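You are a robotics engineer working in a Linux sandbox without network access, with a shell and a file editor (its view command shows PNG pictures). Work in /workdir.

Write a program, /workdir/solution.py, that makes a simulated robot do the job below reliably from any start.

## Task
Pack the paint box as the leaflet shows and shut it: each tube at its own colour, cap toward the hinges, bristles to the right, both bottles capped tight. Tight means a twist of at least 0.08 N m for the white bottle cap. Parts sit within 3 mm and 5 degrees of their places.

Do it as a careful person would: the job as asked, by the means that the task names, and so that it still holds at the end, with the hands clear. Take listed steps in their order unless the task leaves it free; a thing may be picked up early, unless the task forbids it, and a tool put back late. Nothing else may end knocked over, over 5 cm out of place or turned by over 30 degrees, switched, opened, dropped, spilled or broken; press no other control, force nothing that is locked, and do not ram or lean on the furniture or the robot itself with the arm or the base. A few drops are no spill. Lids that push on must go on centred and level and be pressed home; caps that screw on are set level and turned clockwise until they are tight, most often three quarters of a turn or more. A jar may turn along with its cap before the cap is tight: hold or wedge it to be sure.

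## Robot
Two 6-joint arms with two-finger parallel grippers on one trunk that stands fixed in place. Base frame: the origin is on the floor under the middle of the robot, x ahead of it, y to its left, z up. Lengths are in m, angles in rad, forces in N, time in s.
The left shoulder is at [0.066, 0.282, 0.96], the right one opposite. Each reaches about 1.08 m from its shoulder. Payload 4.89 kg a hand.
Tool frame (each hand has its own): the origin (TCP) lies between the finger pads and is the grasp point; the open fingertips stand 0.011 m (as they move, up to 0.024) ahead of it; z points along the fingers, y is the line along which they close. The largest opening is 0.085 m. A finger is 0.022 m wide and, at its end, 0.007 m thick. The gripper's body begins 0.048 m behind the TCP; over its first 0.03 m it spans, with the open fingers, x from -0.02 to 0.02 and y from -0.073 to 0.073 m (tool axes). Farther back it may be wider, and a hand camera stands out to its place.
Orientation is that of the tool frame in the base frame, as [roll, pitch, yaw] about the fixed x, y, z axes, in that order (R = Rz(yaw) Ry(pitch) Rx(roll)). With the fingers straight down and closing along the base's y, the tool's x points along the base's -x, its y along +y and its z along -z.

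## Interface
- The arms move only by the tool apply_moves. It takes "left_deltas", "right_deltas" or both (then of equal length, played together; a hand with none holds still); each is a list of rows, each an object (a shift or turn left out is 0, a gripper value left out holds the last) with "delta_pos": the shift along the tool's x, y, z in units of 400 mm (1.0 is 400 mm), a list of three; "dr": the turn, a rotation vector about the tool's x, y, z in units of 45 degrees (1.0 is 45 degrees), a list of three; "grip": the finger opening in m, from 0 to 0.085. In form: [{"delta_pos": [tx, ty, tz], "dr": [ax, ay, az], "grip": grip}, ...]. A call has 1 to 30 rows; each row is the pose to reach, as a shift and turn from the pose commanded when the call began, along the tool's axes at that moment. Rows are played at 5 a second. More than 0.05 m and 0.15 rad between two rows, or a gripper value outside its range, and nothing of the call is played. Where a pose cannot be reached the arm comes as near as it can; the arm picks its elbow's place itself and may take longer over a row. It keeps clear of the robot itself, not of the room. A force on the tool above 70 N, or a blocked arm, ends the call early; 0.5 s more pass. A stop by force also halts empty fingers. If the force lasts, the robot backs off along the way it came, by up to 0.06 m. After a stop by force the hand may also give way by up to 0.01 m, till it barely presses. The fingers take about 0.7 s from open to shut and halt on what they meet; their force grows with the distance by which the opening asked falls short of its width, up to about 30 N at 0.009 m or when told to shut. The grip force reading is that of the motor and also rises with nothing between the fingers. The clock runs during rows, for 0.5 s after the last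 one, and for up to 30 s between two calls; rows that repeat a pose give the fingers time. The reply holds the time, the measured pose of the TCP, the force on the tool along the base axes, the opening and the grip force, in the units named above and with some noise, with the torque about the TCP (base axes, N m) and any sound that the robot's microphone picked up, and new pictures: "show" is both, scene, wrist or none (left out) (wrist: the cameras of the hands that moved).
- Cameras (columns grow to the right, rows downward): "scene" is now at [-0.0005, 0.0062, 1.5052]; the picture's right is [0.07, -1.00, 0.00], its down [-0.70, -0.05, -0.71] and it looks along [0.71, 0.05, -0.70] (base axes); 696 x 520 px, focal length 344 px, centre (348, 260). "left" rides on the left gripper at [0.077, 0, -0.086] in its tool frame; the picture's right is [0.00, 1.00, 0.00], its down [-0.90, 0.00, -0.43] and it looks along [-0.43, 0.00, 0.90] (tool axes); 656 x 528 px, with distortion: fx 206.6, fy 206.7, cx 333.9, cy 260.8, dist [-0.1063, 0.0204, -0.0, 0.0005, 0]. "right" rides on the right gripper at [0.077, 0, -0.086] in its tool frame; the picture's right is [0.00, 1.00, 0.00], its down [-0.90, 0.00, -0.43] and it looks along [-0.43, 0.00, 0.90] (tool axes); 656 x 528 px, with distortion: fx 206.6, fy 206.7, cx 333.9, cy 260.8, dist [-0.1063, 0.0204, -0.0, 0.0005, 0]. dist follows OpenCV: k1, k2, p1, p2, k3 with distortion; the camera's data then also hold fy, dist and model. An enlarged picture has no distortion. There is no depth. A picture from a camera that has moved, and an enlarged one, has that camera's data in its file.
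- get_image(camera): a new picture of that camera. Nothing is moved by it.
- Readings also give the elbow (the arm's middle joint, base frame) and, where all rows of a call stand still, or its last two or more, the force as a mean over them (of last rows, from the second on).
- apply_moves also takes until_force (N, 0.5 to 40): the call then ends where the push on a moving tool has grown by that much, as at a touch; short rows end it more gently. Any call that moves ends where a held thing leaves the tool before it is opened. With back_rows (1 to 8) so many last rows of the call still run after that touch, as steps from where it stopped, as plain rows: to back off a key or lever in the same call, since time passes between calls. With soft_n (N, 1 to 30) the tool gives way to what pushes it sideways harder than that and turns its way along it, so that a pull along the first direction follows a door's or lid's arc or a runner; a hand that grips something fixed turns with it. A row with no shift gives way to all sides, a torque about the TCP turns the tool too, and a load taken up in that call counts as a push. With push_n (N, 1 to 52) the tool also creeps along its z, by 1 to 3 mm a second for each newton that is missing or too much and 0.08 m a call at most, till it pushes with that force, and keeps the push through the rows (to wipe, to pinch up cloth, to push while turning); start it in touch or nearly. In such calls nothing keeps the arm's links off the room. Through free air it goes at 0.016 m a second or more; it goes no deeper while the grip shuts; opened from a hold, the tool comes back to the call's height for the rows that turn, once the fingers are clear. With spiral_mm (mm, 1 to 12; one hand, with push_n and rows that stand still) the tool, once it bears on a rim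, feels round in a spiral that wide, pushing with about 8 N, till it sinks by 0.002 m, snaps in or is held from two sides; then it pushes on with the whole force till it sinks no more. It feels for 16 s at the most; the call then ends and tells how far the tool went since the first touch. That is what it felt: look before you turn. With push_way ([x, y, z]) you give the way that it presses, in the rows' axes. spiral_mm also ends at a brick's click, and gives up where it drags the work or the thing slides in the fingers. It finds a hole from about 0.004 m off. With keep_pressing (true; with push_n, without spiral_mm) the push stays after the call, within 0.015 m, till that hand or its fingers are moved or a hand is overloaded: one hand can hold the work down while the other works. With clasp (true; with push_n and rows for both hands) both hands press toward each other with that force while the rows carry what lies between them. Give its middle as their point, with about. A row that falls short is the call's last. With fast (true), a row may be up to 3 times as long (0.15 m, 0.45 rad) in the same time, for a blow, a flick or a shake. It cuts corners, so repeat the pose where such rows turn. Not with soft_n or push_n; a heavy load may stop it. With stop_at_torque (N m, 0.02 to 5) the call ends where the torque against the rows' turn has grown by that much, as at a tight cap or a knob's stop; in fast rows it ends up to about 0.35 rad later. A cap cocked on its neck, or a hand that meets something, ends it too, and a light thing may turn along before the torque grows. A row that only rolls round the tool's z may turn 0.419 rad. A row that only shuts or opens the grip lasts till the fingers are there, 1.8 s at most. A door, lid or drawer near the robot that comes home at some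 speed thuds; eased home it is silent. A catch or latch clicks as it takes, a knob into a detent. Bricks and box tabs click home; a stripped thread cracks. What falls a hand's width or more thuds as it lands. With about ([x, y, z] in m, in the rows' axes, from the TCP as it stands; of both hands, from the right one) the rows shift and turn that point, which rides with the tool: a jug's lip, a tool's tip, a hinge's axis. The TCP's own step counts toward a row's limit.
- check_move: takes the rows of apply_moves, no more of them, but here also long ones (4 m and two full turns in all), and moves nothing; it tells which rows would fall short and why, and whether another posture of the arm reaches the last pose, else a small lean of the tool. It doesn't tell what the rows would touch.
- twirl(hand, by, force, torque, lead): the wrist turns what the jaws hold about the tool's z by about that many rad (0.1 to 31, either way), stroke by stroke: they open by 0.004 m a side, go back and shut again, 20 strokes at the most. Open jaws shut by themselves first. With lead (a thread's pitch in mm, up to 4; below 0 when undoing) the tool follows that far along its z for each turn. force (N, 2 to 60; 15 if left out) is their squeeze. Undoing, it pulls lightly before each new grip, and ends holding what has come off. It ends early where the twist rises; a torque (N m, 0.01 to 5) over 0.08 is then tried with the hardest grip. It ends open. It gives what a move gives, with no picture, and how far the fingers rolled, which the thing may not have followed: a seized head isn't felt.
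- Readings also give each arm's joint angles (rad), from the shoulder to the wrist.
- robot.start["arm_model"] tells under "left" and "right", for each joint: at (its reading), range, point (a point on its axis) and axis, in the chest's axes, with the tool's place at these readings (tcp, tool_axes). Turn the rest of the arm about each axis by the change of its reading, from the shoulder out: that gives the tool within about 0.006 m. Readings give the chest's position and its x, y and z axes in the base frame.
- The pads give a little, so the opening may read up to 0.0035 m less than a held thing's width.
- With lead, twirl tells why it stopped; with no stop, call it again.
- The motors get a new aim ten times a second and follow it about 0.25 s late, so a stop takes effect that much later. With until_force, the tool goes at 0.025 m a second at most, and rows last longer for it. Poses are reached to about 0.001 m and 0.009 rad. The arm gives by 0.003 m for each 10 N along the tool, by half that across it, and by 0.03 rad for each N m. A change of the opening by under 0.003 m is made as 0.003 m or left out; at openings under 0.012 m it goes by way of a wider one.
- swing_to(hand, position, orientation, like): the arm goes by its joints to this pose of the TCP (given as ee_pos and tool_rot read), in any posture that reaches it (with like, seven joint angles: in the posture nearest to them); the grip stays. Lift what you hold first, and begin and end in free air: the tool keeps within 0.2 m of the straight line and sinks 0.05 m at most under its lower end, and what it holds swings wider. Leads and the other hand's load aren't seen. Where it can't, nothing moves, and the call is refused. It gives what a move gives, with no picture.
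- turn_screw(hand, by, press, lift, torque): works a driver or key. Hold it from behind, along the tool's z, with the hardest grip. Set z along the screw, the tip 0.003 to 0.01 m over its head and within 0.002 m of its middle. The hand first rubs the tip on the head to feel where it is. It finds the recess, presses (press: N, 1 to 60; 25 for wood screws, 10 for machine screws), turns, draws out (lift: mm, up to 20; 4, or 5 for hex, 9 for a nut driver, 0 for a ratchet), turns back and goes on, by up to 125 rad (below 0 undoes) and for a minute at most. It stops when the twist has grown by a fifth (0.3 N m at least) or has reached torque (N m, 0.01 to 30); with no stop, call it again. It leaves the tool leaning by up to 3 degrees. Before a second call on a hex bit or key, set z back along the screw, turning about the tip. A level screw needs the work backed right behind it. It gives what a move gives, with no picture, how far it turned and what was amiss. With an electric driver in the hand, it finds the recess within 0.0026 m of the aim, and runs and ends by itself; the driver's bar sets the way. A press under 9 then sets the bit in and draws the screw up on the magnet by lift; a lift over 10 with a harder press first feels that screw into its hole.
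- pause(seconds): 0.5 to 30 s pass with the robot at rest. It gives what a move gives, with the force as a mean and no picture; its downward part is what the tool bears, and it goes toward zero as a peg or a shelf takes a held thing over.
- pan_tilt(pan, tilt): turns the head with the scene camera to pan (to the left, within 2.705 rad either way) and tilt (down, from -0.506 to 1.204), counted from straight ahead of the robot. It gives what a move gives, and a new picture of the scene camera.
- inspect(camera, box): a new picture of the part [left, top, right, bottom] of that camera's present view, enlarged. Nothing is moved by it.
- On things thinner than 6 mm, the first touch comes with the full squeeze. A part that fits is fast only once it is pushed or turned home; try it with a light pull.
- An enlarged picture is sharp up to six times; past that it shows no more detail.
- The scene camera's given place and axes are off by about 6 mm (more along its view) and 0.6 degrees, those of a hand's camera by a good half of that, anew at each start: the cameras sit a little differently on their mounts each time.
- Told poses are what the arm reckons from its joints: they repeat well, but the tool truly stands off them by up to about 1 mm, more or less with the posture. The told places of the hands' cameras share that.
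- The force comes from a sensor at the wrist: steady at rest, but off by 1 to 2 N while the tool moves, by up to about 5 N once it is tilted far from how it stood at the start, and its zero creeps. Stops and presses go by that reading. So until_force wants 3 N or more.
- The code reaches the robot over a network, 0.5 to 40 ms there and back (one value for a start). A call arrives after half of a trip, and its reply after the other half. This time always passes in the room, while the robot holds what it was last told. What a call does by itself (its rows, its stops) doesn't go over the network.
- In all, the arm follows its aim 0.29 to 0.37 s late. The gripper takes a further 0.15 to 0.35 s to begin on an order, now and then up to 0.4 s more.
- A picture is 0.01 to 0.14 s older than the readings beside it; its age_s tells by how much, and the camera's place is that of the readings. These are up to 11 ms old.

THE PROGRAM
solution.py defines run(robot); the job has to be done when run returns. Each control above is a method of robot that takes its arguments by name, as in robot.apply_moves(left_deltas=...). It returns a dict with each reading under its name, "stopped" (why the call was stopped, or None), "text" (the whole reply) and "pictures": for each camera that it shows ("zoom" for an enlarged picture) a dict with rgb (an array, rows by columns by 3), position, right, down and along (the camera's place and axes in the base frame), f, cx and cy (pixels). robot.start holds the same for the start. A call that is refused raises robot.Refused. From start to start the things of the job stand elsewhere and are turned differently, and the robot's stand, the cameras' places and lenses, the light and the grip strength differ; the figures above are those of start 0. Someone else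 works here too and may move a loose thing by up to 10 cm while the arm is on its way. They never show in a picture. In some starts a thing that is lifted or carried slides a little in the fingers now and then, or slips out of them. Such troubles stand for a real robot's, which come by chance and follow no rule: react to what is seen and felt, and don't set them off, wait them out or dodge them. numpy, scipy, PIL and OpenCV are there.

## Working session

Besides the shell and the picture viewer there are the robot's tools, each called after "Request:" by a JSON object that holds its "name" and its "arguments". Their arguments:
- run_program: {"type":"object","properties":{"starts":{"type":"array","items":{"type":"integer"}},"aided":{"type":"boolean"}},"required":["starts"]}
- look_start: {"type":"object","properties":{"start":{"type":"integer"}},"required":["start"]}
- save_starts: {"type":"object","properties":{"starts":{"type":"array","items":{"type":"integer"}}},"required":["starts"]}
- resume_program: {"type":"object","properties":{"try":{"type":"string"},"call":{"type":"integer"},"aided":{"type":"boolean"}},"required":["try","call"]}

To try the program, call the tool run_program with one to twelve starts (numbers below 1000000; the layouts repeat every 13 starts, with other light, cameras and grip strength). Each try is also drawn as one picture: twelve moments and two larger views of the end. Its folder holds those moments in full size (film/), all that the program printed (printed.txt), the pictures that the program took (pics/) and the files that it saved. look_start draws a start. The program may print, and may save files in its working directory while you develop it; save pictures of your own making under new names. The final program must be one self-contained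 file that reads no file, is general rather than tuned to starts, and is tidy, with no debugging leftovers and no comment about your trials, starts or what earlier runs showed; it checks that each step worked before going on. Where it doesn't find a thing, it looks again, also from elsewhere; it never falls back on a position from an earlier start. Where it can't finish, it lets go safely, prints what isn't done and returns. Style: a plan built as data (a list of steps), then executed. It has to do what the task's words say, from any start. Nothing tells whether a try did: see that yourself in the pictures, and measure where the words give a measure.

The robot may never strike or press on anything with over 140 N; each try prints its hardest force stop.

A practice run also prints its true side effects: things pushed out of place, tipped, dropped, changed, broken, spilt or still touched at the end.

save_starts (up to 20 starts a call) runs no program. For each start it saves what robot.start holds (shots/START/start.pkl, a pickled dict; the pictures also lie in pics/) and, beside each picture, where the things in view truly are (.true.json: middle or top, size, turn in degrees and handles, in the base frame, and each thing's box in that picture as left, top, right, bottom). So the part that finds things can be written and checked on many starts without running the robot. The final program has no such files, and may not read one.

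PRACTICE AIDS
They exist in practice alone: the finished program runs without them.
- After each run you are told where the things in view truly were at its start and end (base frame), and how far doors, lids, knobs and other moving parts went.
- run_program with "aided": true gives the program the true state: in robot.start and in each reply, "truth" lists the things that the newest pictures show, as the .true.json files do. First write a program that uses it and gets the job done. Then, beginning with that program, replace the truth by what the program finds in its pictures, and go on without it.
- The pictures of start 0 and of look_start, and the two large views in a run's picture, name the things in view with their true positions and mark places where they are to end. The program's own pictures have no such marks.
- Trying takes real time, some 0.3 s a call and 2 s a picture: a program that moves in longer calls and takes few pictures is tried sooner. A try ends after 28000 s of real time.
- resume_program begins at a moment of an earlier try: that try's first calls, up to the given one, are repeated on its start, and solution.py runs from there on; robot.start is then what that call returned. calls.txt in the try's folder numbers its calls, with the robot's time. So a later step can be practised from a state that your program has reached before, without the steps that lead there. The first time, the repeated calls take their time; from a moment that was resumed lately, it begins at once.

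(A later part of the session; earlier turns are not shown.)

```bash
cd /workdir; cat src/60_plan.py src/70_skills.py
```

```text
# ---------------------------------------------------------------------------------- choosing grips and ways

HOVER = 0.045
REGRASP = 6.0
PARKING = {'left': tool_pose((0.50, 0.30, 1.06), -35 * DEG, (-14 * DEG, -20 * DEG)),
           'right': tool_pose((0.48, -0.38, 1.06), 50 * DEG, (19 * DEG, -16 * DEG))}


class Station:
    """A pose at which a part is taken up, put down, or passed from hand to hand in the air."""

    def __init__(self, T, cost=0.0, final=False, airborne=False, most_lean=62 * DEG):
        self.pose, self.cost, self.final, self.airborne, self.most_lean = T, cost, final, airborne, most_lean


class Hold:
    """An arm that has a part by a grip at a station, with the opening at which its fingers come and go."""

    def __init__(self, arm, grip, station, tool, opening, cost):
        self.arm, self.grip, self.station, self.tool, self.opening, self.cost = arm, grip, station, tool, opening, cost
        self.part_pose = tool @ inv(grip.pose)

    def backed(self, distance=HOVER):
        """The tool drawn back from the part, as nearly upward as its fingers allow."""
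        y = self.tool[:3, 1]
        away = -self.tool[:3, 2] if self.station.airborne else unit(UP - y * y[2])
        return shift(*away * distance) @ self.tool


def links_line(arm, tool):
    joints = arm.linkage.solve(tool)[2]
    return np.vstack([np.linspace(a, b, count) for a, b, count in zip(joints, joints[1:], (14, 5, 4, 2))])


def links_room(arm, tool, things, other_tool):
    """The room round the forearm and wrist, to the bench, the box and the other arm."""
    line = links_line(arm, tool)
    apart = np.linalg.norm(line[:, None] - links_line(arm.other, other_tool), axis=2).min()
    return min([apart - 0.07] + [shape.clearance(apply(inv(T), line), 0.08) for shape, T in things[:3]]) - 0.05


def hand_room(tool, opening, things, limit=0.02):
    return room(hand_shape(round(opening / MM * 2) / 2), tool, things, limit)


class Route:
    """The search for the cheapest chain of holds that brings a part to one of its goals."""

    def __init__(self, scene, arms, part, goals=()):
        self.scene, self.arms, self.part, self.goals = scene, arms, part, list(goals)
        self.things, self.grips = scene.things(part), list(part.kind.grips)
        self.holder = next((arm for arm in arms if arm.held is part), None)
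        if self.holder:
            self.grips.append(Grip(inv(self.holder.in_hand), self.holder.held_width, 0.0))
        self.rough, self.hold = functools.lru_cache(None)(self.rough), functools.lru_cache(None)(self.hold)

    def rough(self, station):
        """All tool poses for a station, by twin and grip, and what they cost each arm by reach and lean alone."""
        tools = station.pose @ np.array(self.part.kind.twins)[:, None] @ np.array([grip.pose for grip in self.grips])
        lean = np.arccos(np.clip(-tools[..., 2, 2], -1, 1))
        cost = (lean / (40 * DEG)) ** 2 + 0.3 * (1 + tools[..., 0, 0]) + [grip.cost for grip in self.grips]
        spare = np.array([np.min([arm.spare(T) for T in (tools, shift(z=HOVER) @ tools)], axis=0)
                          for arm in self.arms])
        cost = cost + np.maximum(0, 1.2 - spare / 0.04) ** 2
        return tools, np.where((spare > 0.008) & (lean < station.most_lean), cost, np.inf)

    def hold(self, station, arm, grip, taking):
        """The best hold at a station that keeps clear of everything, or None."""
        tools, costs = self.rough(station)
        width = self.grips[grip].width
        for twin in np.argsort(costs[arm, :, grip])[:np.isfinite(costs[arm, :, grip]).sum()]:
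            tool = tools[twin, grip]
            if links_room(self.arms[arm], tool, self.things, PARKING[self.arms[arm].other.name]) < 0.004:
                continue
            for play, cost in ((12 * MM, 0.0), (7 * MM, 0.4), (4 * MM, 1.0)) if taking else ((6 * MM, 0.0), (2.5 * MM, 0.2)):
                opening = min(width + play, OPEN)
                left = hand_room(tool, opening, self.things, 3 * MM)
                cost += costs[arm, twin, grip] + max(0, 1 - left / (2.5 * MM))
                hold = Hold(self.arms[arm], self.grips[grip], station, tool, opening, cost)
                if left > 0.3 * MM and hand_room(hold.backed(), opening, self.things, 3 * MM) > 1 * MM:
                    return hold
        return None

    def free_spots(self, avoid=()):
        """Level places with room round them, for each way that the part can lie and face."""
        kind, bench = self.part.kind, self.scene.bench
        spots = [(x, y, 0 if abs(y) < 0.16 else TABLE_TOP - MAT_TOP) for x in np.arange(-0.36, 0.4, 0.06)
                 for y in (-0.215, -0.125, -0.06, 0.02)]
        others = self.things[1:] + [(FIXTURES, bench)] + list(avoid)
        middle = (self.part.pose[:3, 3] + self.goals[0].pose[:3, 3]) / 2 if self.goals else self.part.pose[:3, 3]
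        wish = np.r_[0.68, middle[1]]
        spots.sort(key=lambda spot: np.linalg.norm(apply(bench, spot)[:2] - wish) + 0.03 * (spot[2] < 0))
        for resting, fold in kind.lies:
            rolls, size = 4.0 * (kind.round and fold == 1), np.ptp(apply(resting, kind.shape.corners), axis=0)
            if size[:2].min() < 0.4 * size[2]:
                continue
            for yaw in np.arange(0, 360 / fold, 45) if fold else [0]:
                poses = (bench @ shift(*spot) @ turn('z', yaw * DEG) @ resting for spot in spots)
                free = (T for T in poses if self.level_under(T) and room(kind.shape, T, others, 0.024) > 0.022)
                yield from (Station(T, REGRASP + rolls + 0.1 * rank) for rank, T in enumerate(itertools.islice(free, 0, 5, 2)))

    def level_under(self, T):
        """Whether the part lies wholly on the mat or wholly on the table."""
        corners, scene = apply(T, self.part.shape.corners), self.scene
        if corners[:, 2].min() > MAT_TOP - 4 * MM:
            return scene.within(scene.bench, corners, (0.42, 0.152)).all()
        return scene.within(scene.bench, corners, (0.58, 0.25)).all() and not scene.within(scene.bench, corners, (0.432, 0.162)).any()

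    def drag(self):
        """A way to draw the part with shut fingertips to where it has more room: an arm, its pose and the shift."""
        part, scene, middle = self.part, self.scene, self.part.pose[:3, 3]
        others = self.things[1:] + [(FIXTURES, scene.bench), (BACKDROP, scene.bench)]
        if part.corners()[:, 2].min() < MAT_TOP - 4 * MM:
            others.append((MAT.shape, scene.bench))
        top = middle + UP * (0.1 - part.shape.cast(apply(inv(part.pose), middle + 0.1 * UP), -part.pose[2:3, :3])[0][0])
        now, steps = room(part.shape, part.pose, others), []
        for step in np.vstack([ring(2, 0, length, sides=12) for length in (0.03, 0.06, 0.09)]):
            rooms = [room(part.shape, shift(*step * share) @ part.pose, others) for share in (0.1, 0.3, 0.6, 1)]
            if min(rooms) > min(now - 0.5 * MM, 2 * MM) and self.level_under(shift(*step) @ part.pose):
                steps.append((rooms[-1] - 0.15 * np.linalg.norm(step) - 0.4 * max(0.0, middle[0] + step[0] - 0.9), step))
        leans = [np.zeros(2)] + [lean[:2] for size in (20, 40, 55) for lean in ring(2, 0, size * DEG, sides=8)]
        for (_, step), lean in itertools.product(sorted(steps, key=lambda pair: -pair[0])[:6], leans):
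            for arm, yaw in itertools.product(self.arms, (0, 45, -45, 90, -90)):
                tool = tool_pose((0, 0, 0), yaw * DEG, lean) @ shift(z=-tip_ahead(0))
                tool = shift(*top - UP * apply(tool, hand_shape(0).corners)[:, 2].min()) @ tool
                if all(arm.spare(T) > 0.012 and links_room(arm, T, self.things, PARKING[arm.other.name]) > 0.004
                       and hand_room(T, 0, self.things, 3 * MM) > 1.5 * MM for T in (tool, shift(*step) @ tool, shift(z=HOVER) @ tool)):
                    return arm, tool, step
        return None

    def passing_places(self):
        between = self.scene.bench @ shift(0, -0.19, 0.21)
        for (resting, _), yaw, tilt in itertools.product(self.part.kind.lies, range(0, 360, 90), (-45, 45)):
            T = between @ turn('y', tilt * DEG) @ turn('z', yaw * DEG) @ pose(axes=resting[:3, :3])
            yield Station(T, 1.5 * REGRASP, airborne=True)

    def apart(self, giving, taking):
        """Whether two hands can have the part at once."""
        return (giving.arm is not taking.arm and links_room(giving.arm, giving.tool, [], taking.tool) > 0.01
                and all(hand_room(giving.tool, giving.opening, [(hand_shape(round(taking.opening / MM)), T)]) > 0.01
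                        for T in (taking.tool, taking.backed())))

    def search(self, stations):
        """A* over holds. Clearances are worked out only for the links that come to the front of the queue."""
        to_goal = np.min([self.rough(goal)[1].min(1) + goal.cost for goal in self.goals], axis=0)
        rest = np.minimum(to_goal, REGRASP + 1)
        queue, order, done = [], itertools.count(), set()

        def offer(spent, guess, chain, link):
            heapq.heappush(queue, (spent + guess, next(order), spent, chain, link))

        def take(spent, chain, station):
            costs = self.rough(station)[1].min(1)[:, :len(self.part.kind.grips)]
            for arm, grip in np.argwhere(np.isfinite(costs)).tolist():
                offer(spent, costs[arm, grip] + rest[arm, grip], chain, (station, arm, grip, True))

        def bring(spent, chain, arm, grip):
            for station in stations:
                cost = self.rough(station)[1][arm, :, grip].min() + station.cost
                if np.isfinite(cost):
                    offer(spent, cost + (not station.final), chain, (station, arm, grip, False))

        if self.holder:
            bring(0.0, [], self.arms.index(self.holder), len(self.grips) - 1)
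        else:
            take(0.0, [], Station(self.part.pose))
        while queue and self.hold.cache_info().misses < 2500:
            _, _, spent, chain, link = heapq.heappop(queue)
            station, arm, grip, taking = link
            key = (arm, grip) if taking else (station, arm, grip) if station.airborne else station
            hold = None if key in done else self.hold(*link)
            if hold is None:
                continue
            if not chain or chain[-1] is not hold:
                if taking and station.airborne and not self.apart(chain[-1], hold):
                    continue
                spent += hold.cost + station.cost * (not taking)
                offer(spent, rest[arm, grip] if taking else not station.final, chain + [hold], link)
            elif station.final:
                return chain
            else:
                done.add(key)
                bring(spent, chain, arm, grip) if taking else take(spent, chain, station)
        return None

    def to_free_spot(self):
        self.goals = [Station(spot.pose, spot.cost, final=True) for spot in self.free_spots()]
        return self.search(self.goals) if self.goals else None

    def holds(self):
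        """The chain of holds, straight to a goal if that can be done, else by way of other stations."""
        return self.goals and (self.search(self.goals) or self.search([*self.goals, *self.free_spots(), *self.passing_places()]))


def clear_way(arm, goal, things, opening):
    """Poses that lead the hand and its load round everything to a goal."""
    def left(T):
        load = room(arm.held.shape, T @ arm.in_hand, things) if arm.held else 1.0
        return min(load, hand_room(T, opening, things), links_room(arm, T, things, arm.other.aim) + 0.008)

    def stood_off(T, height, back):
        toward = unit(arm.linkage.base[:2] - T[:2, 3])
        return shift(*toward * back, max(0.0, height - T[2, 3])) @ T

    start = arm.aim
    wanted = min(0.012, left(start) - 1 * MM, left(goal) - 1 * MM)
    top = max(start[2, 3], goal[2, 3])
    ways = [[]] + [[stood_off(start, height, a), stood_off(goal, height, b)] for height in (top, 0.87, 0.93, 1.0, 1.07)
                   if height >= top for a, b in itertools.product((0.0, 0.08, 0.2), repeat=2)]
    ways.sort(key=lambda way: np.linalg.norm(np.diff([T[:3, 3] for T in (start, *way, goal)], axis=0), axis=1).sum())
    for way in ways:
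        poses = arm.path(*way, goal, step=0.02, swing=0.15)
        if arm.spare(np.array(poses)).min() > min(0.004, arm.spare(start) - 1 * MM) and all(left(T) > wanted for T in poses):
            return [*way, goal]
    raise Trouble(f'no clear way for the {arm.name} arm')


# ---------------------------------------------------------------------------------- looking

# Rounds of places from which the left and the right hand look over the table: x, y, z and lean in degrees.
LOOKOUTS = [(((0.82, 0.33, 1.06, 10), (0.78, 0.10, 1.06, 10)), ((0.78, -0.12, 1.06, 10), (0.82, -0.38, 1.06, 10))),
            (((0.62, 0.33, 1.03, 0), (0.58, 0.08, 1.03, 0)), ((0.58, -0.10, 1.03, 0), (0.62, -0.38, 1.03, 0))),
            (((0.93, 0.38, 1.06, 15), (0.90, 0.12, 1.08, 15)), ((0.90, -0.14, 1.08, 15), (0.93, -0.42, 1.06, 15)))]


class Watcher:
    """The robot at the bench: it moves its hands about and keeps track of where things are."""

    def __init__(self, robot):
        self.rig, self.scene = Rig(robot), Scene()

    def way(self, arm, goal, opening=None):
        if self.scene.bench is None:
            return [shift(z=max(0.0, goal[2, 3] - arm.aim[2, 3])) @ arm.aim, goal]
        return clear_way(arm, goal, self.scene.things(arm.held) + [arm.other.hand()], max(arm.width, opening or 0))

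    def go(self, arm, goal, opening=None):
        arm.move(*self.way(arm, goal, opening), grip=opening)
        if arm.held:
            arm.held.pose = arm.pose @ arm.in_hand

    def park(self, arm):
        if max(gap(arm.aim, PARKING[arm.name])) > 0.02:
            self.go(arm, PARKING[arm.name], None if arm.held else arm.width)
        if not arm.held and arm.width < OPEN - 5 * MM:
            arm.jaws(OPEN)

    def travel(self, arm, goal, opening=None):
        """Bring a hand to a pose by a clear way, after getting the other one out of the way if it is empty."""
        if not arm.other.held:
            self.park(arm.other)
        self.go(arm, goal, opening)

    def reachable(self, arm, poses, opening):
        """Those of the poses at which a hand has room, with the other one parked."""
        things = self.scene.things() if self.scene.bench is not None else []
        return [T for T in poses if arm.spare(T) > 0.006 and hand_room(T, opening, things) > 0.008
                and links_room(arm, T, things, PARKING[arm.other.name]) > 0.006]

    def overview(self, arm, lookouts):
        """Pictures of this arm's half of the table."""
        views = []
        places = [tool_pose((x, y, z), lean=(0, -lean * DEG)) for x, y, z, lean in lookouts[self.rig.arms.index(arm)]]
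        for T in self.reachable(arm, places, OPEN):
            self.travel(arm, T, OPEN)
            x, y = T[:2, 3]
            views.append(arm.look(np.array([(x - 0.22, y - 0.25, MAT_TOP), (x - 0.22, y + 0.25, MAT_TOP), (x + 0.32, y, MAT_TOP)])))
        return views

    def survey(self):
        """Find the bench, the box and the parts, and how each camera sits on its hand."""
        scene, sights = self.scene, []
        for arm in self.rig.arms:
            views = self.overview(arm, LOOKOUTS[0])
            pads = arm.look(apply(arm.pose, pad_shape(round(arm.width / MM, 1)).corners), 0.006)
            pads.screens = []
            sights.append((arm, views, pads))
        everything = [view for _, views, _ in sights for view in views]
        scene.find_box(everything)
        for arm, views, pads in sights:
            arm.mount = calibrate(views, pads, scene.box)
        scene.find_bench(everything)
        if not scene.refit_box(everything, 5 * MM):
            raise Trouble('the box is not clearly seen')
        scene.refit_lid(everything)
        if abs(heading(inv(scene.bench) @ scene.box)) > 90 * DEG:
            everything += [view for arm in self.rig.arms[::-1] for view in self.overview(arm, LOOKOUTS[1])]
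        scene.find_parts(everything)

    def look_round(self, lookouts=LOOKOUTS[0]):
        """Look over the whole table again for the box and for the parts that are missing."""
        for arm in self.rig.arms:
            if arm.held:
                self.park(arm)
        views = [view for arm in self.rig.arms if not arm.held for view in self.overview(arm, lookouts)]
        if not self.scene.refit_box(views):
            self.scene.find_box(views)
        self.scene.find_parts(views)

    def look_about(self, place):
        """Pictures of a piece of the table from up to three sides."""
        arm = max(self.rig.arms, key=lambda arm: arm.spare(tool_pose((*place[:2], 0.9))))
        foot, views = np.r_[np.clip(place[0], 0.6, 1.05), place[1], MAT_TOP], []
        for yaw in (-55, 0, 55):
            poses = [pose(foot) @ turn('z', yaw * DEG) @ tool_pose((-back, 0, height), lean=(0, -back * 2))
                     for height in (0.15, 0.2, 0.29) for back in (0, 0.05, 0.12)]
            for T in self.reachable(arm, poses, OPEN)[:1]:
                self.travel(arm, T, OPEN)
                views.append(arm.look(foot + ring(2, 0, 0.15, sides=8)))
        return views

    def look_for(self, part):
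        """Seek a part close round where it was last, and then all over the table, each time from elsewhere."""
        if part.last_seen is not None and part.searches % 3 == 0:
            views = self.look_about(part.last_seen[:3, 3])
            if views:
                self.scene.refit_box(views)
                self.scene.find_near(views, part, part.last_seen[:3, 3])
        if part.pose is None:
            self.look_round(LOOKOUTS[part.searches % 3])
        part.searches += 1

    def sight(self, arm, part, hover, opening):
        """Look at a part from beside a hover pose and from that pose; it is lost unless it is about where it was."""
        views = []
        aside = [shift(z=up) @ hover @ shift(y=side) for up, far in ((0.02, 0.06), (0.05, 0.06), (0.06, 0.02), (0, 0.03))
                 for side in sorted((far, -far), key=lambda side: gap(arm.aim, hover @ shift(y=side))[0])]
        for T in self.reachable(arm, aside, opening)[:1] + [hover]:
            self.travel(arm, T, opening)
            views.append(arm.look(part.corners(), 0.012))
        if self.scene.in_box(part.pose):
            self.scene.refit_box(views)
        mark, T = self.scene.settled(views, part, part.pose)
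        if mark < SEEN:
            self.scene.mirages.append((part.kind, part.pose))
            part.lose()
            raise Trouble(f'the {part.name} is not where it was')
        part.pose, part.searches = T, 0

    def side_view(self, arm, target):
        """The other hand's picture of a load over its target, with that camera's place set right by the box."""
        scene = self.scene
        view = arm.other.look(np.vstack([arm.held.corners(), apply(scene.box, BOX.shape.corners)]))
        seen = fit([view.among(scene.case()[1:] + scene.loose())], BOX.shape, scene.box, FLAT, 5 * MM)
        view.camera = shift(*(target - seen @ inv(scene.box) @ target)[:3, 3]) @ view.camera
        return view

    def check_load(self, arm, views):
        """Find from pictures how a part now sits in the fingers."""
        part, pads = arm.held, arm.pose @ shift(z=tip_ahead(arm.width) - 4 * MM)
        views = self.scene.clear_views(views, part)

        def best_of(spans, doubt):
            T = likeliest(views, part.shape, part.pose, pads, spans)
            T = likeliest(views, part.shape, T, pads, np.divide(spans, 6))
            T = fit(views, part.shape, T, doubt, 1.5 * MM, pads[:3, :3])
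            return support(views, part.shape, T), T

        kept, slid = best_of([2 * MM, 0, 0, 0, 0, 0], GRIPPED), best_of([9 * MM, 0, 9 * MM, 0, 18 * DEG, 0], SLID)
        if max(kept[0], slid[0]) < 1.25 * SEEN:
            slid = max(slid, best_of([20 * MM, 0, 14 * MM, 0, 60 * DEG, 0], SLID), key=lambda pair: pair[0])
        mark, T = kept if kept[0] > 0.88 * slid[0] else slid
        if mark < SEEN:
            raise Trouble(f'the {part.name} is not seen in the fingers')
        part.pose, arm.in_hand = T, inv(arm.pose) @ T
```

```bash
cd /workdir; cat src/72_handling.py src/75_closing.py src/80_plan.py
```

```text
# ---------------------------------------------------------------------------------- taking and putting

WIGGLE = [(x * size * MM, y * size * MM) for size in (1.4, 2.8) for x, y in ((0, 1), (0, -1), (1, 0), (-1, 0))]


class Seat:
    """A part's place in the box (in mm), how deep it is let in there, and the offsets at which it may be let go."""

    def __init__(self, place, depth, resting=LEVEL, releases=((0, 0, 0.3),), askew=4 * DEG):
        self.pose, self.depth, self.askew = shift(*np.array(place) * MM) @ resting, depth * MM, askew
        self.releases = np.array(releases) * MM

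    def stations(self, box):
        return [Station(box @ shift(*offset) @ self.pose, np.abs(offset) @ (1000, 1000, 400), final=True)
                for offset in self.releases]

    def takes(self, box, kind, T):
        """Whether a thing at this pose sits in the seat."""
        seated = box @ self.pose
        if kind.round:
            askew = np.arccos(np.clip(seated[:3, 2] @ T[:3, 2], -1, 1))
        else:
            askew = min(gap(seated @ twin, T)[1] for twin in kind.twins)
        return gap(seated, T)[0] < 2.4 * MM and askew < self.askew


class Handler(Watcher):
    """The robot at the bench, as it moves parts."""

    def grasp(self, part, hold):
        """Feel down round a part and close the fingers on it."""
        arm = hold.arm
        arm.steer(hold.backed(0.028), 0.7 * MM)
        if arm.feel(hold.tool, 5) > 2 * MM:
            arm.move(hold.backed())
            raise Trouble(f'the fingers met something on their way to the {part.name}')
        arm.jaws(hold.grip.width - part.kind.squeeze)
        if not -3 * MM < arm.width - hold.grip.width < 2.5 * MM:
            self.release(hold)
            raise Trouble(f'the fingers did not close on the {part.name}')
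        arm.held, arm.held_width, arm.in_hand = part, arm.width, hold.grip.centred(inv(arm.pose) @ part.pose)

    def release(self, hold):
        arm = hold.arm
        arm.jaws(hold.opening)
        arm.held, hold.tool = None, arm.aim
        arm.move(hold.backed())

    def take(self, part, hold):
        """Close a hand on a part, unless a close look shows that it needs another grip; tells whether it did."""
        thought = part.pose
        self.sight(hold.arm, part, hold.backed(), hold.opening)
        seen = min((part.pose @ twin for twin in part.kind.twins), key=lambda T: gap(T, thought)[1])
        off, askew = gap(thought, seen)
        part.pose, hold.tool = seen, seen @ inv(thought) @ hold.tool
        if off > 8 * MM or askew > 8 * DEG or hand_room(hold.tool, hold.opening, self.scene.things(part)) < -0.3 * MM:
            return False
        self.grasp(part, hold)
        return True

    def hand_over(self, part, giving, taking):
        self.travel(giving.arm, giving.tool)
        if self.take(part, taking):
            self.release(giving)
            self.park(giving.arm)
        giving.arm.in_hand = inv(giving.arm.pose) @ part.pose

    def set_down(self, part, hold):
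        arm = hold.arm
        self.travel(arm, shift(z=HOVER) @ hold.tool)
        arm.feel(shift(z=-2 * MM) @ hold.tool, step=0.002)
        part.pose = self.scene.squared(part.kind, hold.part_pose)
        self.release(hold)

    def line_up(self, part, hold, height):
        """Look at the load and the box, and bring the load over its place; tells whether it sat as was thought."""
        arm, scene = hold.arm, self.scene
        seated, part.pose = inv(scene.box) @ hold.part_pose, arm.pose @ arm.in_hand
        view = arm.look(np.vstack([part.corners(), part.corners(hold.part_pose)]), 0.012)
        if not scene.refit_box([view]):
            self.look_round()
            return False
        hold.part_pose, part.pose = scene.box @ seated, arm.pose @ arm.in_hand
        self.check_load(arm, [view, self.side_view(arm, hold.part_pose)])
        tool = hold.part_pose @ inv(arm.in_hand)
        off, askew = gap(tool, hold.tool)
        if off > 3 * MM or askew > 3 * DEG:
            return False
        hold.tool = tool
        arm.steer(shift(z=height) @ tool, 0.25 * MM if arm.aim[2, 3] < tool[2, 3] + height + 3 * MM else 1)
        return True

    def work_in(self, hold):
        """Press a load lightly on the rim that has stopped it, and shift it about; tells whether it sank in."""
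        arm = hold.arm
        for offset in WIGGLE:
            aside, height = self.scene.box[:3, :2] @ offset, arm.pose[2, 3]
            arm.press(shift(*aside) @ hold.tool, 5)
            if arm.pose[2, 3] < height - 1.2 * MM:
                tool = shift(*aside * 0.5) @ hold.tool
                arm.move(shift(z=max(0.0, arm.pose[2, 3] - tool[2, 3])) @ tool)
                if arm.pose[2, 3] < tool[2, 3] + 1 * MM or arm.feel(tool, 6, 0.0015) < 2 * MM:
                    return True
        return False

    def insert(self, part, hold, seat):
        """Let a part into its place, let go of it and see how it sits."""
        arm, scene, entry = hold.arm, self.scene, seat.depth + 3 * MM
        self.travel(arm, shift(z=HOVER) @ hold.tool)
        if not (self.line_up(part, hold, entry) and self.line_up(part, hold, entry)):
            return
        if arm.feel(hold.tool, step=0.0015) > 2 * MM and not self.work_in(hold):
            arm.move(shift(z=HOVER) @ hold.tool)
            raise Trouble(f'the {part.name} did not go in')
        self.release(hold)
        part.pose = scene.box @ seat.pose
        view = arm.look(part.corners(), 0.015)
        scene.refit_box([view])
        views = scene.clear_views([view], part)
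        part.pose = scene.nearby(views, part, part.pose, RESTING)
        if scene.grade(views, part, part.pose) < SEEN or not seat.takes(scene.box, part.kind, part.pose):
            self.sight(arm, part, hold.backed(), hold.opening)

    def drag(self, part, arm, tool, step):
        """Set the shut fingertips lightly on a part and draw it along."""
        thought = part.pose
        self.sight(arm, part, shift(z=HOVER) @ tool, 0)
        if gap(thought, part.pose)[0] < 5 * MM:
            arm.move(shift(z=0.012) @ tool)
            arm.feel(shift(z=-0.01) @ tool, 3, 0.002)
            arm.press(shift(*step) @ tool, 3)
            arm.move(shift(z=HOVER) @ arm.aim)
            part.pose = shift(*step) @ part.pose
            part.lose()

    def advance(self, part, goals, seat=None):
        """Make the next move that brings a part nearer to one of its goals."""
        route = Route(self.scene, self.rig.arms, part, goals)
        holds = route.holds()
        if not holds:
            drag = part.searches and not self.holder(part) and route.drag()
            if drag:
                return self.drag(part, *drag)
            self.give_up(part)
            raise Trouble(f'there is no way to move the {part.name}')
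        hold = holds[0]
        if hold.arm.held is not part:
            if self.take(part, hold):
                hold.arm.move(shift(z=HOVER) @ hold.arm.aim)
        elif hold.station.airborne:
            self.hand_over(part, *holds[:2])
        elif hold.station.final and seat:
            self.insert(part, hold, seat)
        else:
            self.set_down(part, hold)

    def give_up(self, part):
        """Put a part down wherever there is room, if a hand has it, and forget where it is."""
        for arm in self.rig.arms:
            if arm.held is part:
                route = Route(self.scene, [arm], part)
                holds = route.to_free_spot()
                if holds:
                    self.set_down(part, holds[0])
        if not self.holder(part):
            part.lose()

    def holder(self, part):
        return next((arm for arm in self.rig.arms if arm.held is part), None)

    def recover(self, trouble):
        """After a mishap, find out what the hands still hold, and lift those that are close to things."""
        print(trouble)
        self.rig.call('pause', seconds=1)
        for arm in self.rig.arms:
            if arm.held and arm.width < arm.held_width - 2.2 * MM:
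                part, arm.held = arm.held, None
                if not self.holder(part):
                    part.pose = arm.pose @ arm.in_hand
                    part.lose()
            if self.scene.bench is not None and hand_room(arm.pose, arm.width, self.scene.things(arm.held)) < 0.008:
                arm.play(arm.path(shift(z=HOVER) @ arm.aim))

    def persist(self, done, attempt, tries, failure):
        """Make attempts until something is done, recovering from each mishap."""
        for _ in range(tries):
            if done():
                return
            try:
                attempt()
            except Trouble as trouble:
                self.recover(trouble)
        if not done():
            raise Trouble(failure)

    def is_seated(self, part, seat):
        return part.pose is not None and not self.holder(part) and seat.takes(self.scene.box, part.kind, part.pose)

    def pack(self, part, seat):
        def attempt():
            if part.pose is None:
                self.look_for(part)
            else:
                self.advance(part, seat.stations(self.scene.box), seat)

        self.persist(lambda: self.is_seated(part, seat), attempt, 24, f'the {part.name} is not in its place')


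# ---------------------------------------------------------------------------------- the box, the caps and the lid

BOX_GRIP = tool_pose((0.130, SOCKET_ROW * MM, 0.0105), 90 * DEG)
BOX_PIVOT, BOX_HOME, BOX_BACK = -0.03, 0.005, 0.072
CAP_GRIP = tool_pose((0, 0, tip_ahead(0.025) - 4.5 * MM), 90 * DEG)
CAP_LOOSE, CAP_TIGHT, CAP_TORQUE = 57, 52, 0.14


class Packer(Handler):
    """The robot at the bench, with all that the job asks of it."""

    def find_everything(self):
        self.persist(lambda: any(part.pose is not None for part in self.scene.parts), self.survey, 3, 'the things are not in sight')

    def carrier(self, boxes):
        """An arm and its grip that can slide the box through these poses, or None."""
        scene, boxes = self.scene, np.array([self.scene.box, *boxes])
        for lean, arm, way in itertools.product(sorted(range(-12, 13, 2), key=abs), self.rig.arms, (0, np.pi)):
            grip = BOX_GRIP @ turn('y', lean * DEG) @ shift(z=-tip_ahead(0.06)) @ turn('z', way)
            spare, rolls, _ = arm.linkage.solve(boxes @ grip)
            if spare.min() > 0.008 and np.abs(np.diff(rolls)).max() < 1 and all(
                    links_room(arm, box @ grip, [(BENCH, scene.bench)] + scene.case(box), PARKING[arm.other.name]) > 0 for box in boxes):
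                return arm, grip
        return None

    def slide_box(self, boxes):
        """Take the box by the block of its sockets and slide it through these poses."""
        scene = self.scene
        if not self.carrier(boxes):
            raise Trouble('there is no way to slide the box')
        arm, grip = self.carrier(boxes)
        self.travel(arm, shift(z=HOVER) @ scene.box @ grip, 0.068)
        if not scene.refit_box([arm.look(apply(scene.box, [(0.06, -0.1, 0.04), (0.16, 0.05, 0.04), (0.16, -0.1, 0)]))]):
            return self.look_round()
        arm.steer(shift(z=0.035) @ scene.box @ grip, 0.7 * MM)
        if arm.feel(scene.box @ grip) > 2 * MM:
            raise Trouble('the fingers met something on their way to the box')
        arm.jaws(0.0)
        stopped = arm.play([T for box, then in zip([scene.box, *boxes], boxes) for T in arm.between(box @ grip, then @ grip, 0.008, 0.06)])
        scene.move_box(levelled(arm.pose @ inv(grip), MAT_TOP))
        arm.jaws(0.068)
        arm.move(shift(z=HOVER) @ arm.aim)
        views = self.look_about(scene.box[:3, 3])
        if stopped or not scene.refit_box(views, 8 * MM):
            self.look_round()

    def box_at(self, y, angle=0.0):
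        """The box's pose on the middle line of the mat, turned by an angle from how it stands."""
        return pose(apply(self.scene.bench, (0, y, 0))) @ turn('z', heading(self.scene.box) + angle)

    def turn_box(self):
        """Clear one thing out of the box's way, or if nothing is in it, slide the box up to a quarter of the way round."""
        scene, ways = self.scene, []
        angle = heading(inv(scene.box) @ scene.bench)
        for sweep in (angle, angle - np.sign(angle) * 2 * np.pi):
            boxes = [self.box_at(BOX_PIVOT, part) for part in np.linspace(0, sweep, 2 + int(abs(sweep) / (6 * DEG)))]
            stage = boxes[:len(boxes) // 2 + 1] if abs(sweep) > 120 * DEG else boxes + [self.box_at(BOX_HOME, sweep)]
            if abs(sweep) < 215 * DEG and self.carrier(stage):
                swept = [thing for box in boxes for thing in scene.case(box)]
                blockers = [part for part in scene.parts if self.holder(part) or part.pose is not None
                            and not scene.in_box(part.pose) and room(part.shape, part.pose, swept) < 5 * MM]
                ways.append((sorted(blockers, key=lambda part: not self.holder(part)), swept, stage))
        if not ways:
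            raise Trouble('there is no way to turn the box')
        blockers, swept, stage = min(ways, key=lambda way: len(way[0]))
        if not blockers:
            return self.slide_box(stage)
        spots = Route(scene, self.rig.arms, blockers[0]).free_spots(swept)
        goals = [Station(spot.pose, spot.cost, final=True) for spot in spots]
        if Route(scene, self.rig.arms, blockers[0], goals).holds() or gap(scene.box, self.box_at(BOX_BACK))[0] < 0.01:
            self.advance(blockers[0], goals)
        else:
            self.slide_box([self.box_at(BOX_BACK)])

    def face_box(self):
        def facing():
            return abs(heading(inv(self.scene.bench) @ self.scene.box)) < 25 * DEG

        self.persist(facing, self.turn_box, 24, 'the box does not face the robot')

    def tighten(self, cap, seat):
        """Turn a cap that sits on its bottle until the twist is there; tells whether it went down and is tight."""
        scene = self.scene
        arm = max(self.rig.arms, key=lambda arm: arm.spare(scene.box @ seat.pose @ CAP_GRIP))
        self.travel(arm, shift(z=HOVER) @ scene.box @ seat.pose @ CAP_GRIP, 0.035)
        scene.refit_box([arm.look(cap.corners(), 0.03)])
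        tool = levelled(scene.box @ seat.pose, cap.pose[2, 3]) @ CAP_GRIP
        arm.steer(shift(z=0.014) @ tool)
        if arm.feel(tool, step=0.003) > 2 * MM:
            raise Trouble('the fingers met something on their way to the cap')
        reply = arm.twirl(by=14, torque=CAP_TORQUE, lead=2.5)
        cap.pose = levelled(cap.pose, min(cap.pose[2, 3], arm.pose[2, 3] - CAP_GRIP[2, 3]))
        arm.jaws(0.035)
        arm.move(shift(z=HOVER) @ arm.aim)
        self.sight(arm, cap, shift(z=HOVER) @ tool, 0.035)
        return 'rose to the torque' in reply['text']

    def screw_on(self, cap, x):
        loose, tight = Seat((x, SOCKET_ROW, CAP_LOOSE), 6, askew=10 * DEG), Seat((x, SOCKET_ROW, CAP_TIGHT), 0)
        halfway, twists = Seat((x, SOCKET_ROW, (CAP_LOOSE + CAP_TIGHT) / 2), 0, askew=10 * DEG), [False]

        def attempt():
            if not any(self.is_seated(cap, seat) for seat in (halfway, tight)):
                self.pack(cap, loose)
            twists.append(self.tighten(cap, loose))

        self.persist(lambda: twists[-1] and self.is_seated(cap, tight), attempt, 4, 'the cap is not tight')

    def at_tab(self, angle):
        """The tool's pose when its fingertips pinch the sides of the lid's tab, with the lid so far open."""
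        box = self.scene.box
        pivot = apply(box @ hinged(angle), (0, -0.2165, 0.01425))
        return tool_pose(pivot, heading(box) + np.pi / 2, box[:2, 0] * 45 * DEG) @ shift(z=4 * MM - tip_ahead(0.04))

    def look_at_lid(self, arm):
        self.travel(arm, self.at_tab(self.scene.lid) @ shift(z=-0.06), 0.06)
        lid = self.scene.box @ hinged(self.scene.lid)
        self.scene.refit_lid([arm.look(apply(lid, [(-0.08, -0.22, 0.03), (0.08, -0.22, -0.03), (0, -0.1, 0)]))])

    def lower_lid(self):
        """Lead the lid down by its tab."""
        scene = self.scene
        arc = np.array([self.at_tab(angle) for angle in np.linspace(scene.lid, 0, 10)])
        arm = max(self.rig.arms, key=lambda arm: arm.spare(arc).min())
        self.look_at_lid(arm)
        arm.steer(self.at_tab(scene.lid) @ shift(z=-0.02), 0.7 * MM)
        arm.feel(self.at_tab(scene.lid), 5)
        arm.jaws(0.034)
        if arm.width > 0.037:
            steps = np.r_[np.arange(scene.lid, 6 * DEG, -2.5 * DEG), np.arange(min(scene.lid, 6 * DEG), 0, -0.5 * DEG)]
            arm.play([self.at_tab(angle) for angle in steps[steps > 2 * DEG]])
            arm.play([self.at_tab(angle) for angle in steps[steps <= 2 * DEG]] + [self.at_tab(0)], until_force=6)
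            scene.lid = min(steps, key=lambda angle: gap(self.at_tab(angle), arm.pose)[0], default=0.0)
        arm.jaws(0.06)
        arm.move(arm.aim @ shift(z=-0.06))
        self.look_at_lid(arm)

    def shut_lid(self):
        self.persist(lambda: self.scene.lid < 1.2 * DEG, self.lower_lid, 3, 'the lid is not shut')

    def stand_back(self):
        """Put down what the hands hold and take them clear of the bench."""
        for arm in self.rig.arms:
            self.persist(lambda: not arm.held, lambda: self.give_up(arm.held), 3, f'the {arm.name} hand is not empty')
        for arm in self.rig.arms:
            self.persist(lambda: gap(arm.aim, PARKING[arm.name])[0] < 0.02, lambda: self.park(arm), 3, f'the {arm.name} hand is not clear')


# ---------------------------------------------------------------------------------- the job

def plan(scene):
    """The leaflet's steps, each as its words, the skill that does it and that skill's arguments."""
    tube_releases = [(x, 0, z) for x in (0, -1, 1) for z in (2.6, 3.5, 5)]
    return [
        ('find the box and the parts', Packer.find_everything),
        ('turn the box to face the robot', Packer.face_box),
        *[(f'lay the {tube.name} in its slot', Packer.pack, tube, Seat((x, 46.3, 12.3), 6, RESTING_TUBE, tube_releases))
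          for tube, x in zip(scene.tubes.values(), SLOTS)],
        ('lay the keeper bar over the tubes', Packer.pack, scene.bar, Seat((0, BAR_NOTCH, 29.3), 15.7)),
        ('slide the divider in', Packer.pack, scene.divider, Seat((DIVIDER_GROOVE, SOCKET_ROW, 21), 32)),
        ('stand the dipper in its socket', Packer.pack, scene.dipper, Seat((SOCKETS[0], SOCKET_ROW, 21), 12)),
        *[('stand a bottle in its socket', Packer.pack, bottle, Seat((x, SOCKET_ROW, 31), 12))
          for bottle, x in zip(scene.bottles, SOCKETS[1:])],
        *[('screw a cap on tight', Packer.screw_on, cap, x) for cap, x in zip(scene.caps, SOCKETS[1:])],
        *[('lay a brush in the racks', Packer.pack, brush, Seat((-74, y, 30.3), 8, releases=((0, 0, 0.5), (0, 0, 3))))
          for brush, y in zip(scene.brushes, NOTCHES)],
        ('shut the lid', Packer.shut_lid),
    ]


def run(robot):
    packer = Packer(robot)
    steps = plan(packer.scene)
    try:
        while steps:
            _, skill, *arguments = steps[0]
            skill(packer, *arguments)
            steps.pop(0)
    except Trouble as trouble:
        print(f'Stopped, as {trouble}. Not done:', '; '.join(words for words, *_ in steps))
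    try:
        packer.stand_back()
    except Trouble as trouble:
        print(f'Could not stand back, as {trouble}.')
```

```bash
cd /workdir; cat dev/hooks.py dev/build.sh dev/res.sh dev/ed.py dev/lib.py dev/sv.py; ls dev
```

```text
# ================= dev hooks
import pickle, time, sys, traceback
np.set_printoptions(precision=1, suppress=True, linewidth=200)
LOG = open('log.txt', 'w'); COUNT = [0, 0]; RIG = []
def log(*a):
    print('%5.0f/%d' % (RIG[0].state['time'] if RIG else 0, COUNT[1]), *a, file=LOG, flush=True)
def show(T): return np.r_[T[:3, 3] * 1000, Rotation.from_matrix(T[:3, :3]).as_euler('xyz', degrees=True)].round(1)
def dev(T): s = six_of(T); return np.r_[s[:3] * 1000, s[3:] / DEG].round(1)
def tell(h):
    y, l = yaw_and_lean(h.tool); return '%s%s(%.2f,%.2f) y%.0f l%.0f/%.0f o%.0f c%.1f' % (h.arm.name[0], '^' * h.station.airborne, *h.tool[:2, 3], y / DEG, *(l / DEG), (h.opening - h.grip.width) / MM, h.cost)
def wrap(cls, name, after=None, before=None):
    old = getattr(cls, name, None)
    if old is None: return
    def new(self, *a, **k):
        memo = before(self, *a, **k) if before else None
        r = old(self, *a, **k)
        if after: after(self, r, memo, *a, **k)
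        return r
    setattr(cls, name, new)
def _call(self, r, m, control, **k):
    COUNT[1] += 1
    if not RIG: RIG.append(self)
    extra = [l for l in r['text'].split('\n') if l and not l.startswith(('left', 'right', 'time', 'chest', 'head'))]
    if extra and control != 'inspect': log('   >', control, ' | '.join(extra).replace('; the commanded pose now lies on the row\'s line, as far along as the tool got', '').replace('the force on the tool changed by as much as was asked', 'touch')[:200])
wrap(Rig, 'call', _call)
TRUTH = []
def vs_truth(part):
    c = [np.array(a['centre']) for a in TRUTH if a['name'].split()[-1] == part.name.split()[-1]]
    if not c or part.pose is None: return ''
    return 'err %s' % min(((part.pose[:3, 3] - p) * 1000 for p in c), key=np.linalg.norm).round(1)
def camera_pose(picture):
    return pose(picture['position'], Rotation.from_matrix(np.stack([picture['right'], picture['down'], picture['along']], axis=1)).as_matrix())
def _look(self, v, m, *a, **k):
    COUNT[0] += 1; v.n = COUNT[0]; TRUTH[:] = self.rig.state.get('truth') or []
    pickle.dump(dict(jpg=cv2.imencode('.jpg', v.rgb, [1, 97])[1], f=v.f, cx=v.centre[0] + .5, cy=v.centre[1] + .5, tool=v.tool, mount=self.mount, width=self.width, arm=self.name, other=(self.other.pose, self.other.width), truth=list(TRUTH), in_hand=self.in_hand, held=self.held and PK[0].scene.parts.index(self.held),
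                     scene=dict(bench=PK[0].scene.bench, box=PK[0].scene.box, lid=PK[0].scene.lid, grey=PK[0].scene.grey, poses=[p.pose for p in PK[0].scene.parts])), open('v%03d.pkl' % v.n, 'wb'))
wrap(Arm, 'look', _look)
PK = []
wrap(Packer, '__init__', lambda self, *a: PK.append(self))
wrap(Route, 'holds', lambda self, r, t0: log('route', self.part.name, '%.0fs' % (time.process_time() - t0), ' | '.join(tell(h) for h in r or [])), lambda self: time.process_time())
GR = []
wrap(Scene, 'grade', lambda self, r, m, *a: GR.append(round(r * 100)))
SU = []; _support = support
def support(*a): r = _support(*a); SU.append(round(r * 100)); return r
wrap(Scene, 'settled', lambda self, r, m, views, part, T: log('  settled v%d' % COUNT[0], part.name, GR[-3:], dev(inv(T) @ r[1])))
wrap(Watcher, 'sight', lambda self, r, m, arm, part, *a: TRUTH and log('   ', vs_truth(part)))
wrap(Arm, 'press', lambda self, r, m, T, f: log('  press', (self.pose - T)[:3, 3] * 1000, self.read('force'), self.read('wrist_torque')))
wrap(Scene, 'find_near', lambda self, r, m, views, part, *a: log('  find_near v%d' % COUNT[0], part.name, sorted(GR[-20:])[-4:], part.pose is not None and show(part.pose), vs_truth(part)))
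wrap(Scene, 'find_parts', lambda self, r, old, *a: log('  found v%d' % COUNT[0], *[(p.name, p.pose is not None and show(p.pose)[:3].round().tolist()) for p in old] if len(old) < 6 else ['missing', [p.name for p in old if p.pose is None]]), lambda self, *a: [p for p in self.parts if p.pose is None])
wrap(Scene, 'refit_box', lambda self, r, old, *a: log('  box v%d' % COUNT[0], r, dev(inv(old) @ self.box)), lambda self, *a: self.box)
wrap(Watcher, 'check_load', lambda self, r, old, arm, *a: log('  load v%d' % COUNT[0], SU[-2:], np.r_[(arm.in_hand - old)[:3, 3] * 1000, dev(arm.in_hand @ inv(old))[3:]], vs_truth(arm.held)), lambda self, arm, *a: arm.in_hand)
wrap(Arm, 'jaws', lambda self, r, m, o: log('  jaws %.1f -> %.1f' % (o / MM, self.width / MM), self.read('gripper_force'), self.read('force')))
wrap(Arm, 'feel', lambda self, r, m, T, *a, **k: log('  feel %.1f' % (r * 1000), (self.pose - T)[:3, 3] * 1000, self.read('force')))
wrap(Handler, 'is_seated', lambda self, r, m, part, seat: part.pose is not None and not any(a.held for a in self.rig.arms) and self.scene.in_box(part.pose) and log('seated', part.name, r, GR[-1:], show(inv(seat.pose) @ inv(self.scene.box) @ part.pose), vs_truth(part)))
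wrap(Packer, 'slide_box', lambda self, r, m, boxes: log('  slid', show(inv(self.scene.bench) @ self.scene.box)))
wrap(Route, 'drag', lambda self, r, m: log('  drag', r and (r[0].name, show(r[1]), r[2] * 1000)))
wrap(Arm, 'play', lambda self, r, m, poses, *a, **k: not self.held and self.read('gripper_force') > 15 and log('  play', self.width, self.read('force'), self.read('wrist_torque'), dev(inv(self.aim) @ self.pose)))
_ti = Trouble.__init__
def _trouble(self, *a): _ti(self, *a); log('TROUBLE', *a, GR[-2:], SU[-2:])
Trouble.__init__ = _trouble
def snapshot(pk, i):
    S = pk.scene
    pickle.dump(dict(step=i, call=COUNT[1], bench=S.bench, box=S.box, lid=S.lid, grey=S.grey, poses=[p.pose for p in S.parts], arms=[(a.aim, a.mount, a.held and S.parts.index(a.held), a.in_hand, a.held_width) for a in pk.rig.arms],
                     state={k: v for k, v in pk.rig.state.items() if k != 'pictures'}, lenses={k: {**v, 'rgb': v['rgb'].shape} for k, v in pk.rig.lenses.items()}), open('s%02d.pkl' % i, 'wb'))
RESUME = None
_plan0 = plan
def plan(scene):
    def logged(i, words, action):
        def f(pk, *a):
            snapshot(pk, i); log('== step', i, words); return action(pk, *a)
        return f
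    steps = [(w, logged(i, w, act), *a) for i, (w, act, *a) in enumerate(_plan0(scene))]
    return steps[RESUME['step']:] if RESUME else steps
_pinit = Packer.__init__
def _resumed(self, robot):
    if RESUME:
        class R:
            start = {**RESUME['state'], 'pictures': {k: {**v, 'rgb': np.zeros(v['rgb'], np.uint8)} for k, v in RESUME['lenses'].items()}}
            def __getattr__(s, n): return getattr(robot, n)
        _pinit(self, R()); S = self.scene; COUNT[1] = RESUME['call']
        S.bench, S.box, S.lid, S.grey = (RESUME[k] for k in ('bench', 'box', 'lid', 'grey'))
        for p, T in zip(S.parts, RESUME['poses']): p.pose = T
        for a, (aim, mount, held, in_hand, w) in zip(self.rig.arms, RESUME['arms']):
            a.aim, a.mount, a.held, a.in_hand, a.held_width = aim, mount, None if held is None else S.parts[held], in_hand, w
    else: _pinit(self, robot)
Packer.__init__ = _resumed
cd /workdir; cat src/*.py dev/hooks.py "$@" > solution.py; python -c "import ast;ast.parse(open('/workdir/solution.py').read())"
# res.sh run step [extra files]: build a solution that resumes at a step; prints the call number
cd /workdir; r=$(ls -d runs/*$1 | tail -1); n=$2; shift; shift
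python - <<P > tmp/res.py
import base64,pickle,sys
b=open('$r/s%02d.pkl'%$n,'rb').read(); print('import base64\nRESUME = pickle.loads(base64.b64decode(%r))'%base64.b64encode(b)); print('$r call',pickle.loads(b)['call'],file=sys.stderr)
P
sh dev/build.sh tmp/res.py "$@"
import os; os.chdir('/workdir')
def sub(f,a,b):
    import glob; f=glob.glob('src/%s*'%f)[0] if '/' not in f else f
    s=open(f).read(); assert s.count(a)==1,(f,a[:80],s.count(a)); open(f,'w').write(s.replace(a,b))
def between(f,a,z,b):
    "replace from the start of a up to (not including) z"
    import glob; f=glob.glob('src/%s*'%f)[0] if '/' not in f else f
    s=open(f).read(); assert s.count(a)==1,(f,a[:80],s.count(a)); i=s.index(a); j=s.index(z,i+1) if z else len(s); open(f,'w').write(s[:i]+b+s[j:])
import pickle,glob,sys,time,os,json
open('/workdir/tmp/all%d.py'%os.getpid(),'w').write(''.join(open(_f).read() for _f in sorted(glob.glob('/workdir/src/*.py')))); os.replace('/workdir/tmp/all%d.py'%os.getpid(),'/workdir/tmp/all.py'); exec(compile(open('/workdir/tmp/all.py').read(),'/workdir/tmp/all.py','exec'))
np.set_printoptions(precision=2,suppress=True,linewidth=200)
def loadv(f,mount=MOUNT):
    d=pickle.load(open(f,'rb')); tool=camera_pose(d)@inv(MOUNT)
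    v=View(d,tool@mount,[(finger_screen(round(d.get('width',.085)/MM)),tool)]); v.tool=tool; v.truth=d.get('truth'); v.name=f; v.width=d.get('width',.085); return v
def draw(v,items,sc=1,col=(0,255,0)):
    im=cv2.resize(v.rgb[...,::-1],None,fx=sc,fy=sc,interpolation=cv2.INTER_CUBIC).copy()
    for shape,T in items:
        for p in outline(v,shape,T)[1]: cv2.circle(im,tuple(np.round((p+0.5)*sc-0.5).astype(int)),0 if sc<2 else 1,col,-1)
    return im[::-1,::-1]
def mont(ims,cols,sc,out='tmp/a.png'):
    ims=[cv2.resize(i,(int(656*sc),int(528*sc)),interpolation=cv2.INTER_AREA) for i in ims]
    while len(ims)%cols: ims.append(ims[0]*0)
    cv2.imwrite(out,np.vstack([np.hstack(ims[i:i+cols]) for i in range(0,len(ims),cols)]))
def truth(s):
    t=[]
    for f in ('scene','left','right'):
        for a in json.load(open(f'/workdir/shots/{s%13}/pics/000_{f}.true.json'))['things']:
            if not any(a['centre']==b['centre'] for b in t): t.append(a)
    return t
def bench_of(t):
    d={a['name'].split()[1]:a for a in t}
    p,q=np.array(d['violet']['centre'][:2]),np.array(d['divider']['centre'][:2])
    R=turn('z',np.arctan2(*(q-p)[::-1])-np.arctan2(159,610)); return pose([*p,0.752])@R@shift(.215,.079)
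def show(T): return np.r_[T[:3,3]*1000,Rotation.from_matrix(T[:3,:3]).as_euler('xyz',degrees=True)].round(2)
def last_run(s=None):
    return sorted(glob.glob('/workdir/runs/*_start%s'%('*' if s is None else s)))[-1]
def loadd(run,n):
    d=pickle.load(open(f'{run}/v{n:03d}.pkl','rb')); d['rgb']=cv2.imdecode(d['jpg'],1)
    v=View(d,d['tool']@d['mount'],[(finger_screen(round(d['width']/MM)),d['tool'])]); v.tool=d['tool']; v.opening=round(d['width']/MM,1); v.d=d
    S=Scene(); q=d['scene']; S.bench,S.box,S.lid,S.grey=q['bench'],q['box'],q['lid'],q['grey']
    for p,T in zip(S.parts,q['poses']): p.pose=T
    if d['held'] is not None: S.parts[d['held']].pose=d['tool']@d['in_hand']
    return v,S
def dots(v,shape,T,sc=2,pad=25,gain=1.0):
    i,w=support(v,shape,T); im=cv2.resize(np.uint8(255*(v.rgb[...,::-1]/255)**gain),None,fx=sc,fy=sc,interpolation=cv2.INTER_CUBIC); P=(v.project(apply(T,shape.points[i]))+.5)*sc-.5
    for q,k in zip(P,w): cv2.circle(im,tuple(np.round(q).astype(int)),1,(0,255*k,255*(1-k)),-1)
    a=np.maximum(P.min(0)-pad,0).astype(int); b=(P.max(0)+pad).astype(int); return im[a[1]:b[1],a[0]:b[0]][::-1,::-1]
def row(ims,out='tmp/a.png'):
    H=max(i.shape[0] for i in ims); cv2.imwrite(out,np.hstack([cv2.copyMakeBorder(i,0,H-i.shape[0],0,4,0) for i in ims]))
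def dv(T): s=six_of(T); return np.r_[s[:3]*1000,s[3:]/DEG].round(1)
def camera_pose(picture):
    return pose(picture['position'], Rotation.from_matrix(np.stack([picture['right'], picture['down'], picture['along']], axis=1)).as_matrix())
def dots(v,shape,T,sc=2,pad=25,gain=1.0):
    i,px,_,_,w=match(v,shape,T,.6*MM); P=v.project(apply(T,shape.points[i])); w=w/(1+(np.linalg.norm(P-px,axis=1)/max(.9,.45*MM*v.f/gap(v.camera,T)[0]))**4)
    im=cv2.resize(np.uint8(255*(v.rgb[...,::-1]/255)**gain),None,fx=sc,fy=sc,interpolation=cv2.INTER_CUBIC); P=(P+.5)*sc-.5
    for q,k in zip(P,w): cv2.circle(im,tuple(np.round(q).astype(int)),1,(0,255*k,255*(1-k)),-1)
    a=np.maximum(P.min(0)-pad,0).astype(int); b=(P.max(0)+pad).astype(int); return im[a[1]:b[1],a[0]:b[0]][::-1,::-1]
class Dummy:
    def __init__(s,start): s.start=start
def snap(run,n):
    "an offline Packer from a snapshot"
    R=pickle.load(open(sorted(glob.glob('/workdir/runs/*'+run))[-1]+'/s%02d.pkl'%n,'rb'))
    pk=Packer(Dummy({**R['state'],'pictures':R['lenses']})); S=pk.scene
    S.bench,S.box,S.lid,S.grey=(R[k] for k in ('bench','box','lid','grey'))
    for p,T in zip(S.parts,R['poses']): p.pose=T
    for a,(aim,mount,held,in_hand,w) in zip(pk.rig.arms,R['arms']): a.aim,a.mount,a.held,a.in_hand,a.held_width=aim,mount,None if held is None else S.parts[held],in_hand,w
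    return pk
# sv.py cols scale [plain] run:n ...
exec(open('dev/lib.py').read())
a=sys.argv[3:]; plain=a[0]=='plain'; ims=[]
for q in a[plain:]:
    if ':' in q: r,q=q.split(':'); run=sorted(glob.glob('runs/%s*_start%s'%tuple(r.split('/')) if '/' in r else 'runs/*_start'+r))[-1]
    v,S=loadd(run,int(q)); im=v.rgb[::-1,::-1,::-1].copy() if plain or S.box is None else draw(v,S.case()+S.loose()).copy()
    cv2.putText(im,'%s v%s'%(run[5:],q),(3,20),0,0.7,(0,255,255),2); ims.append(im)
mont(ims,int(sys.argv[1]),float(sys.argv[2]))
ba.py
build.sh
build0.sh
e1.py
e2.py
ed.py
hooks.py
lib.py
m0.py
meas.py
mont.py
pfit.py
pk2png.py
res.sh
rig0.py
sv.py
t1.py
t10.py
t11.py
t12.py
t13.py
t14.py
t15.py
t16.py
t17.py
t18.py
t19.py
t2.py
t20.py
t21.py
t22.py
t23.py
t24.py
t25.py
t26.py
t27.py
t28.py
t29.py
t3.py
t30.py
t31.py
t4.py
t5.py
t6.py
t7.py
t8.py
t9.py
tri.py
x1.py
x2.py
x3.py
x4.py
xlib.py
```

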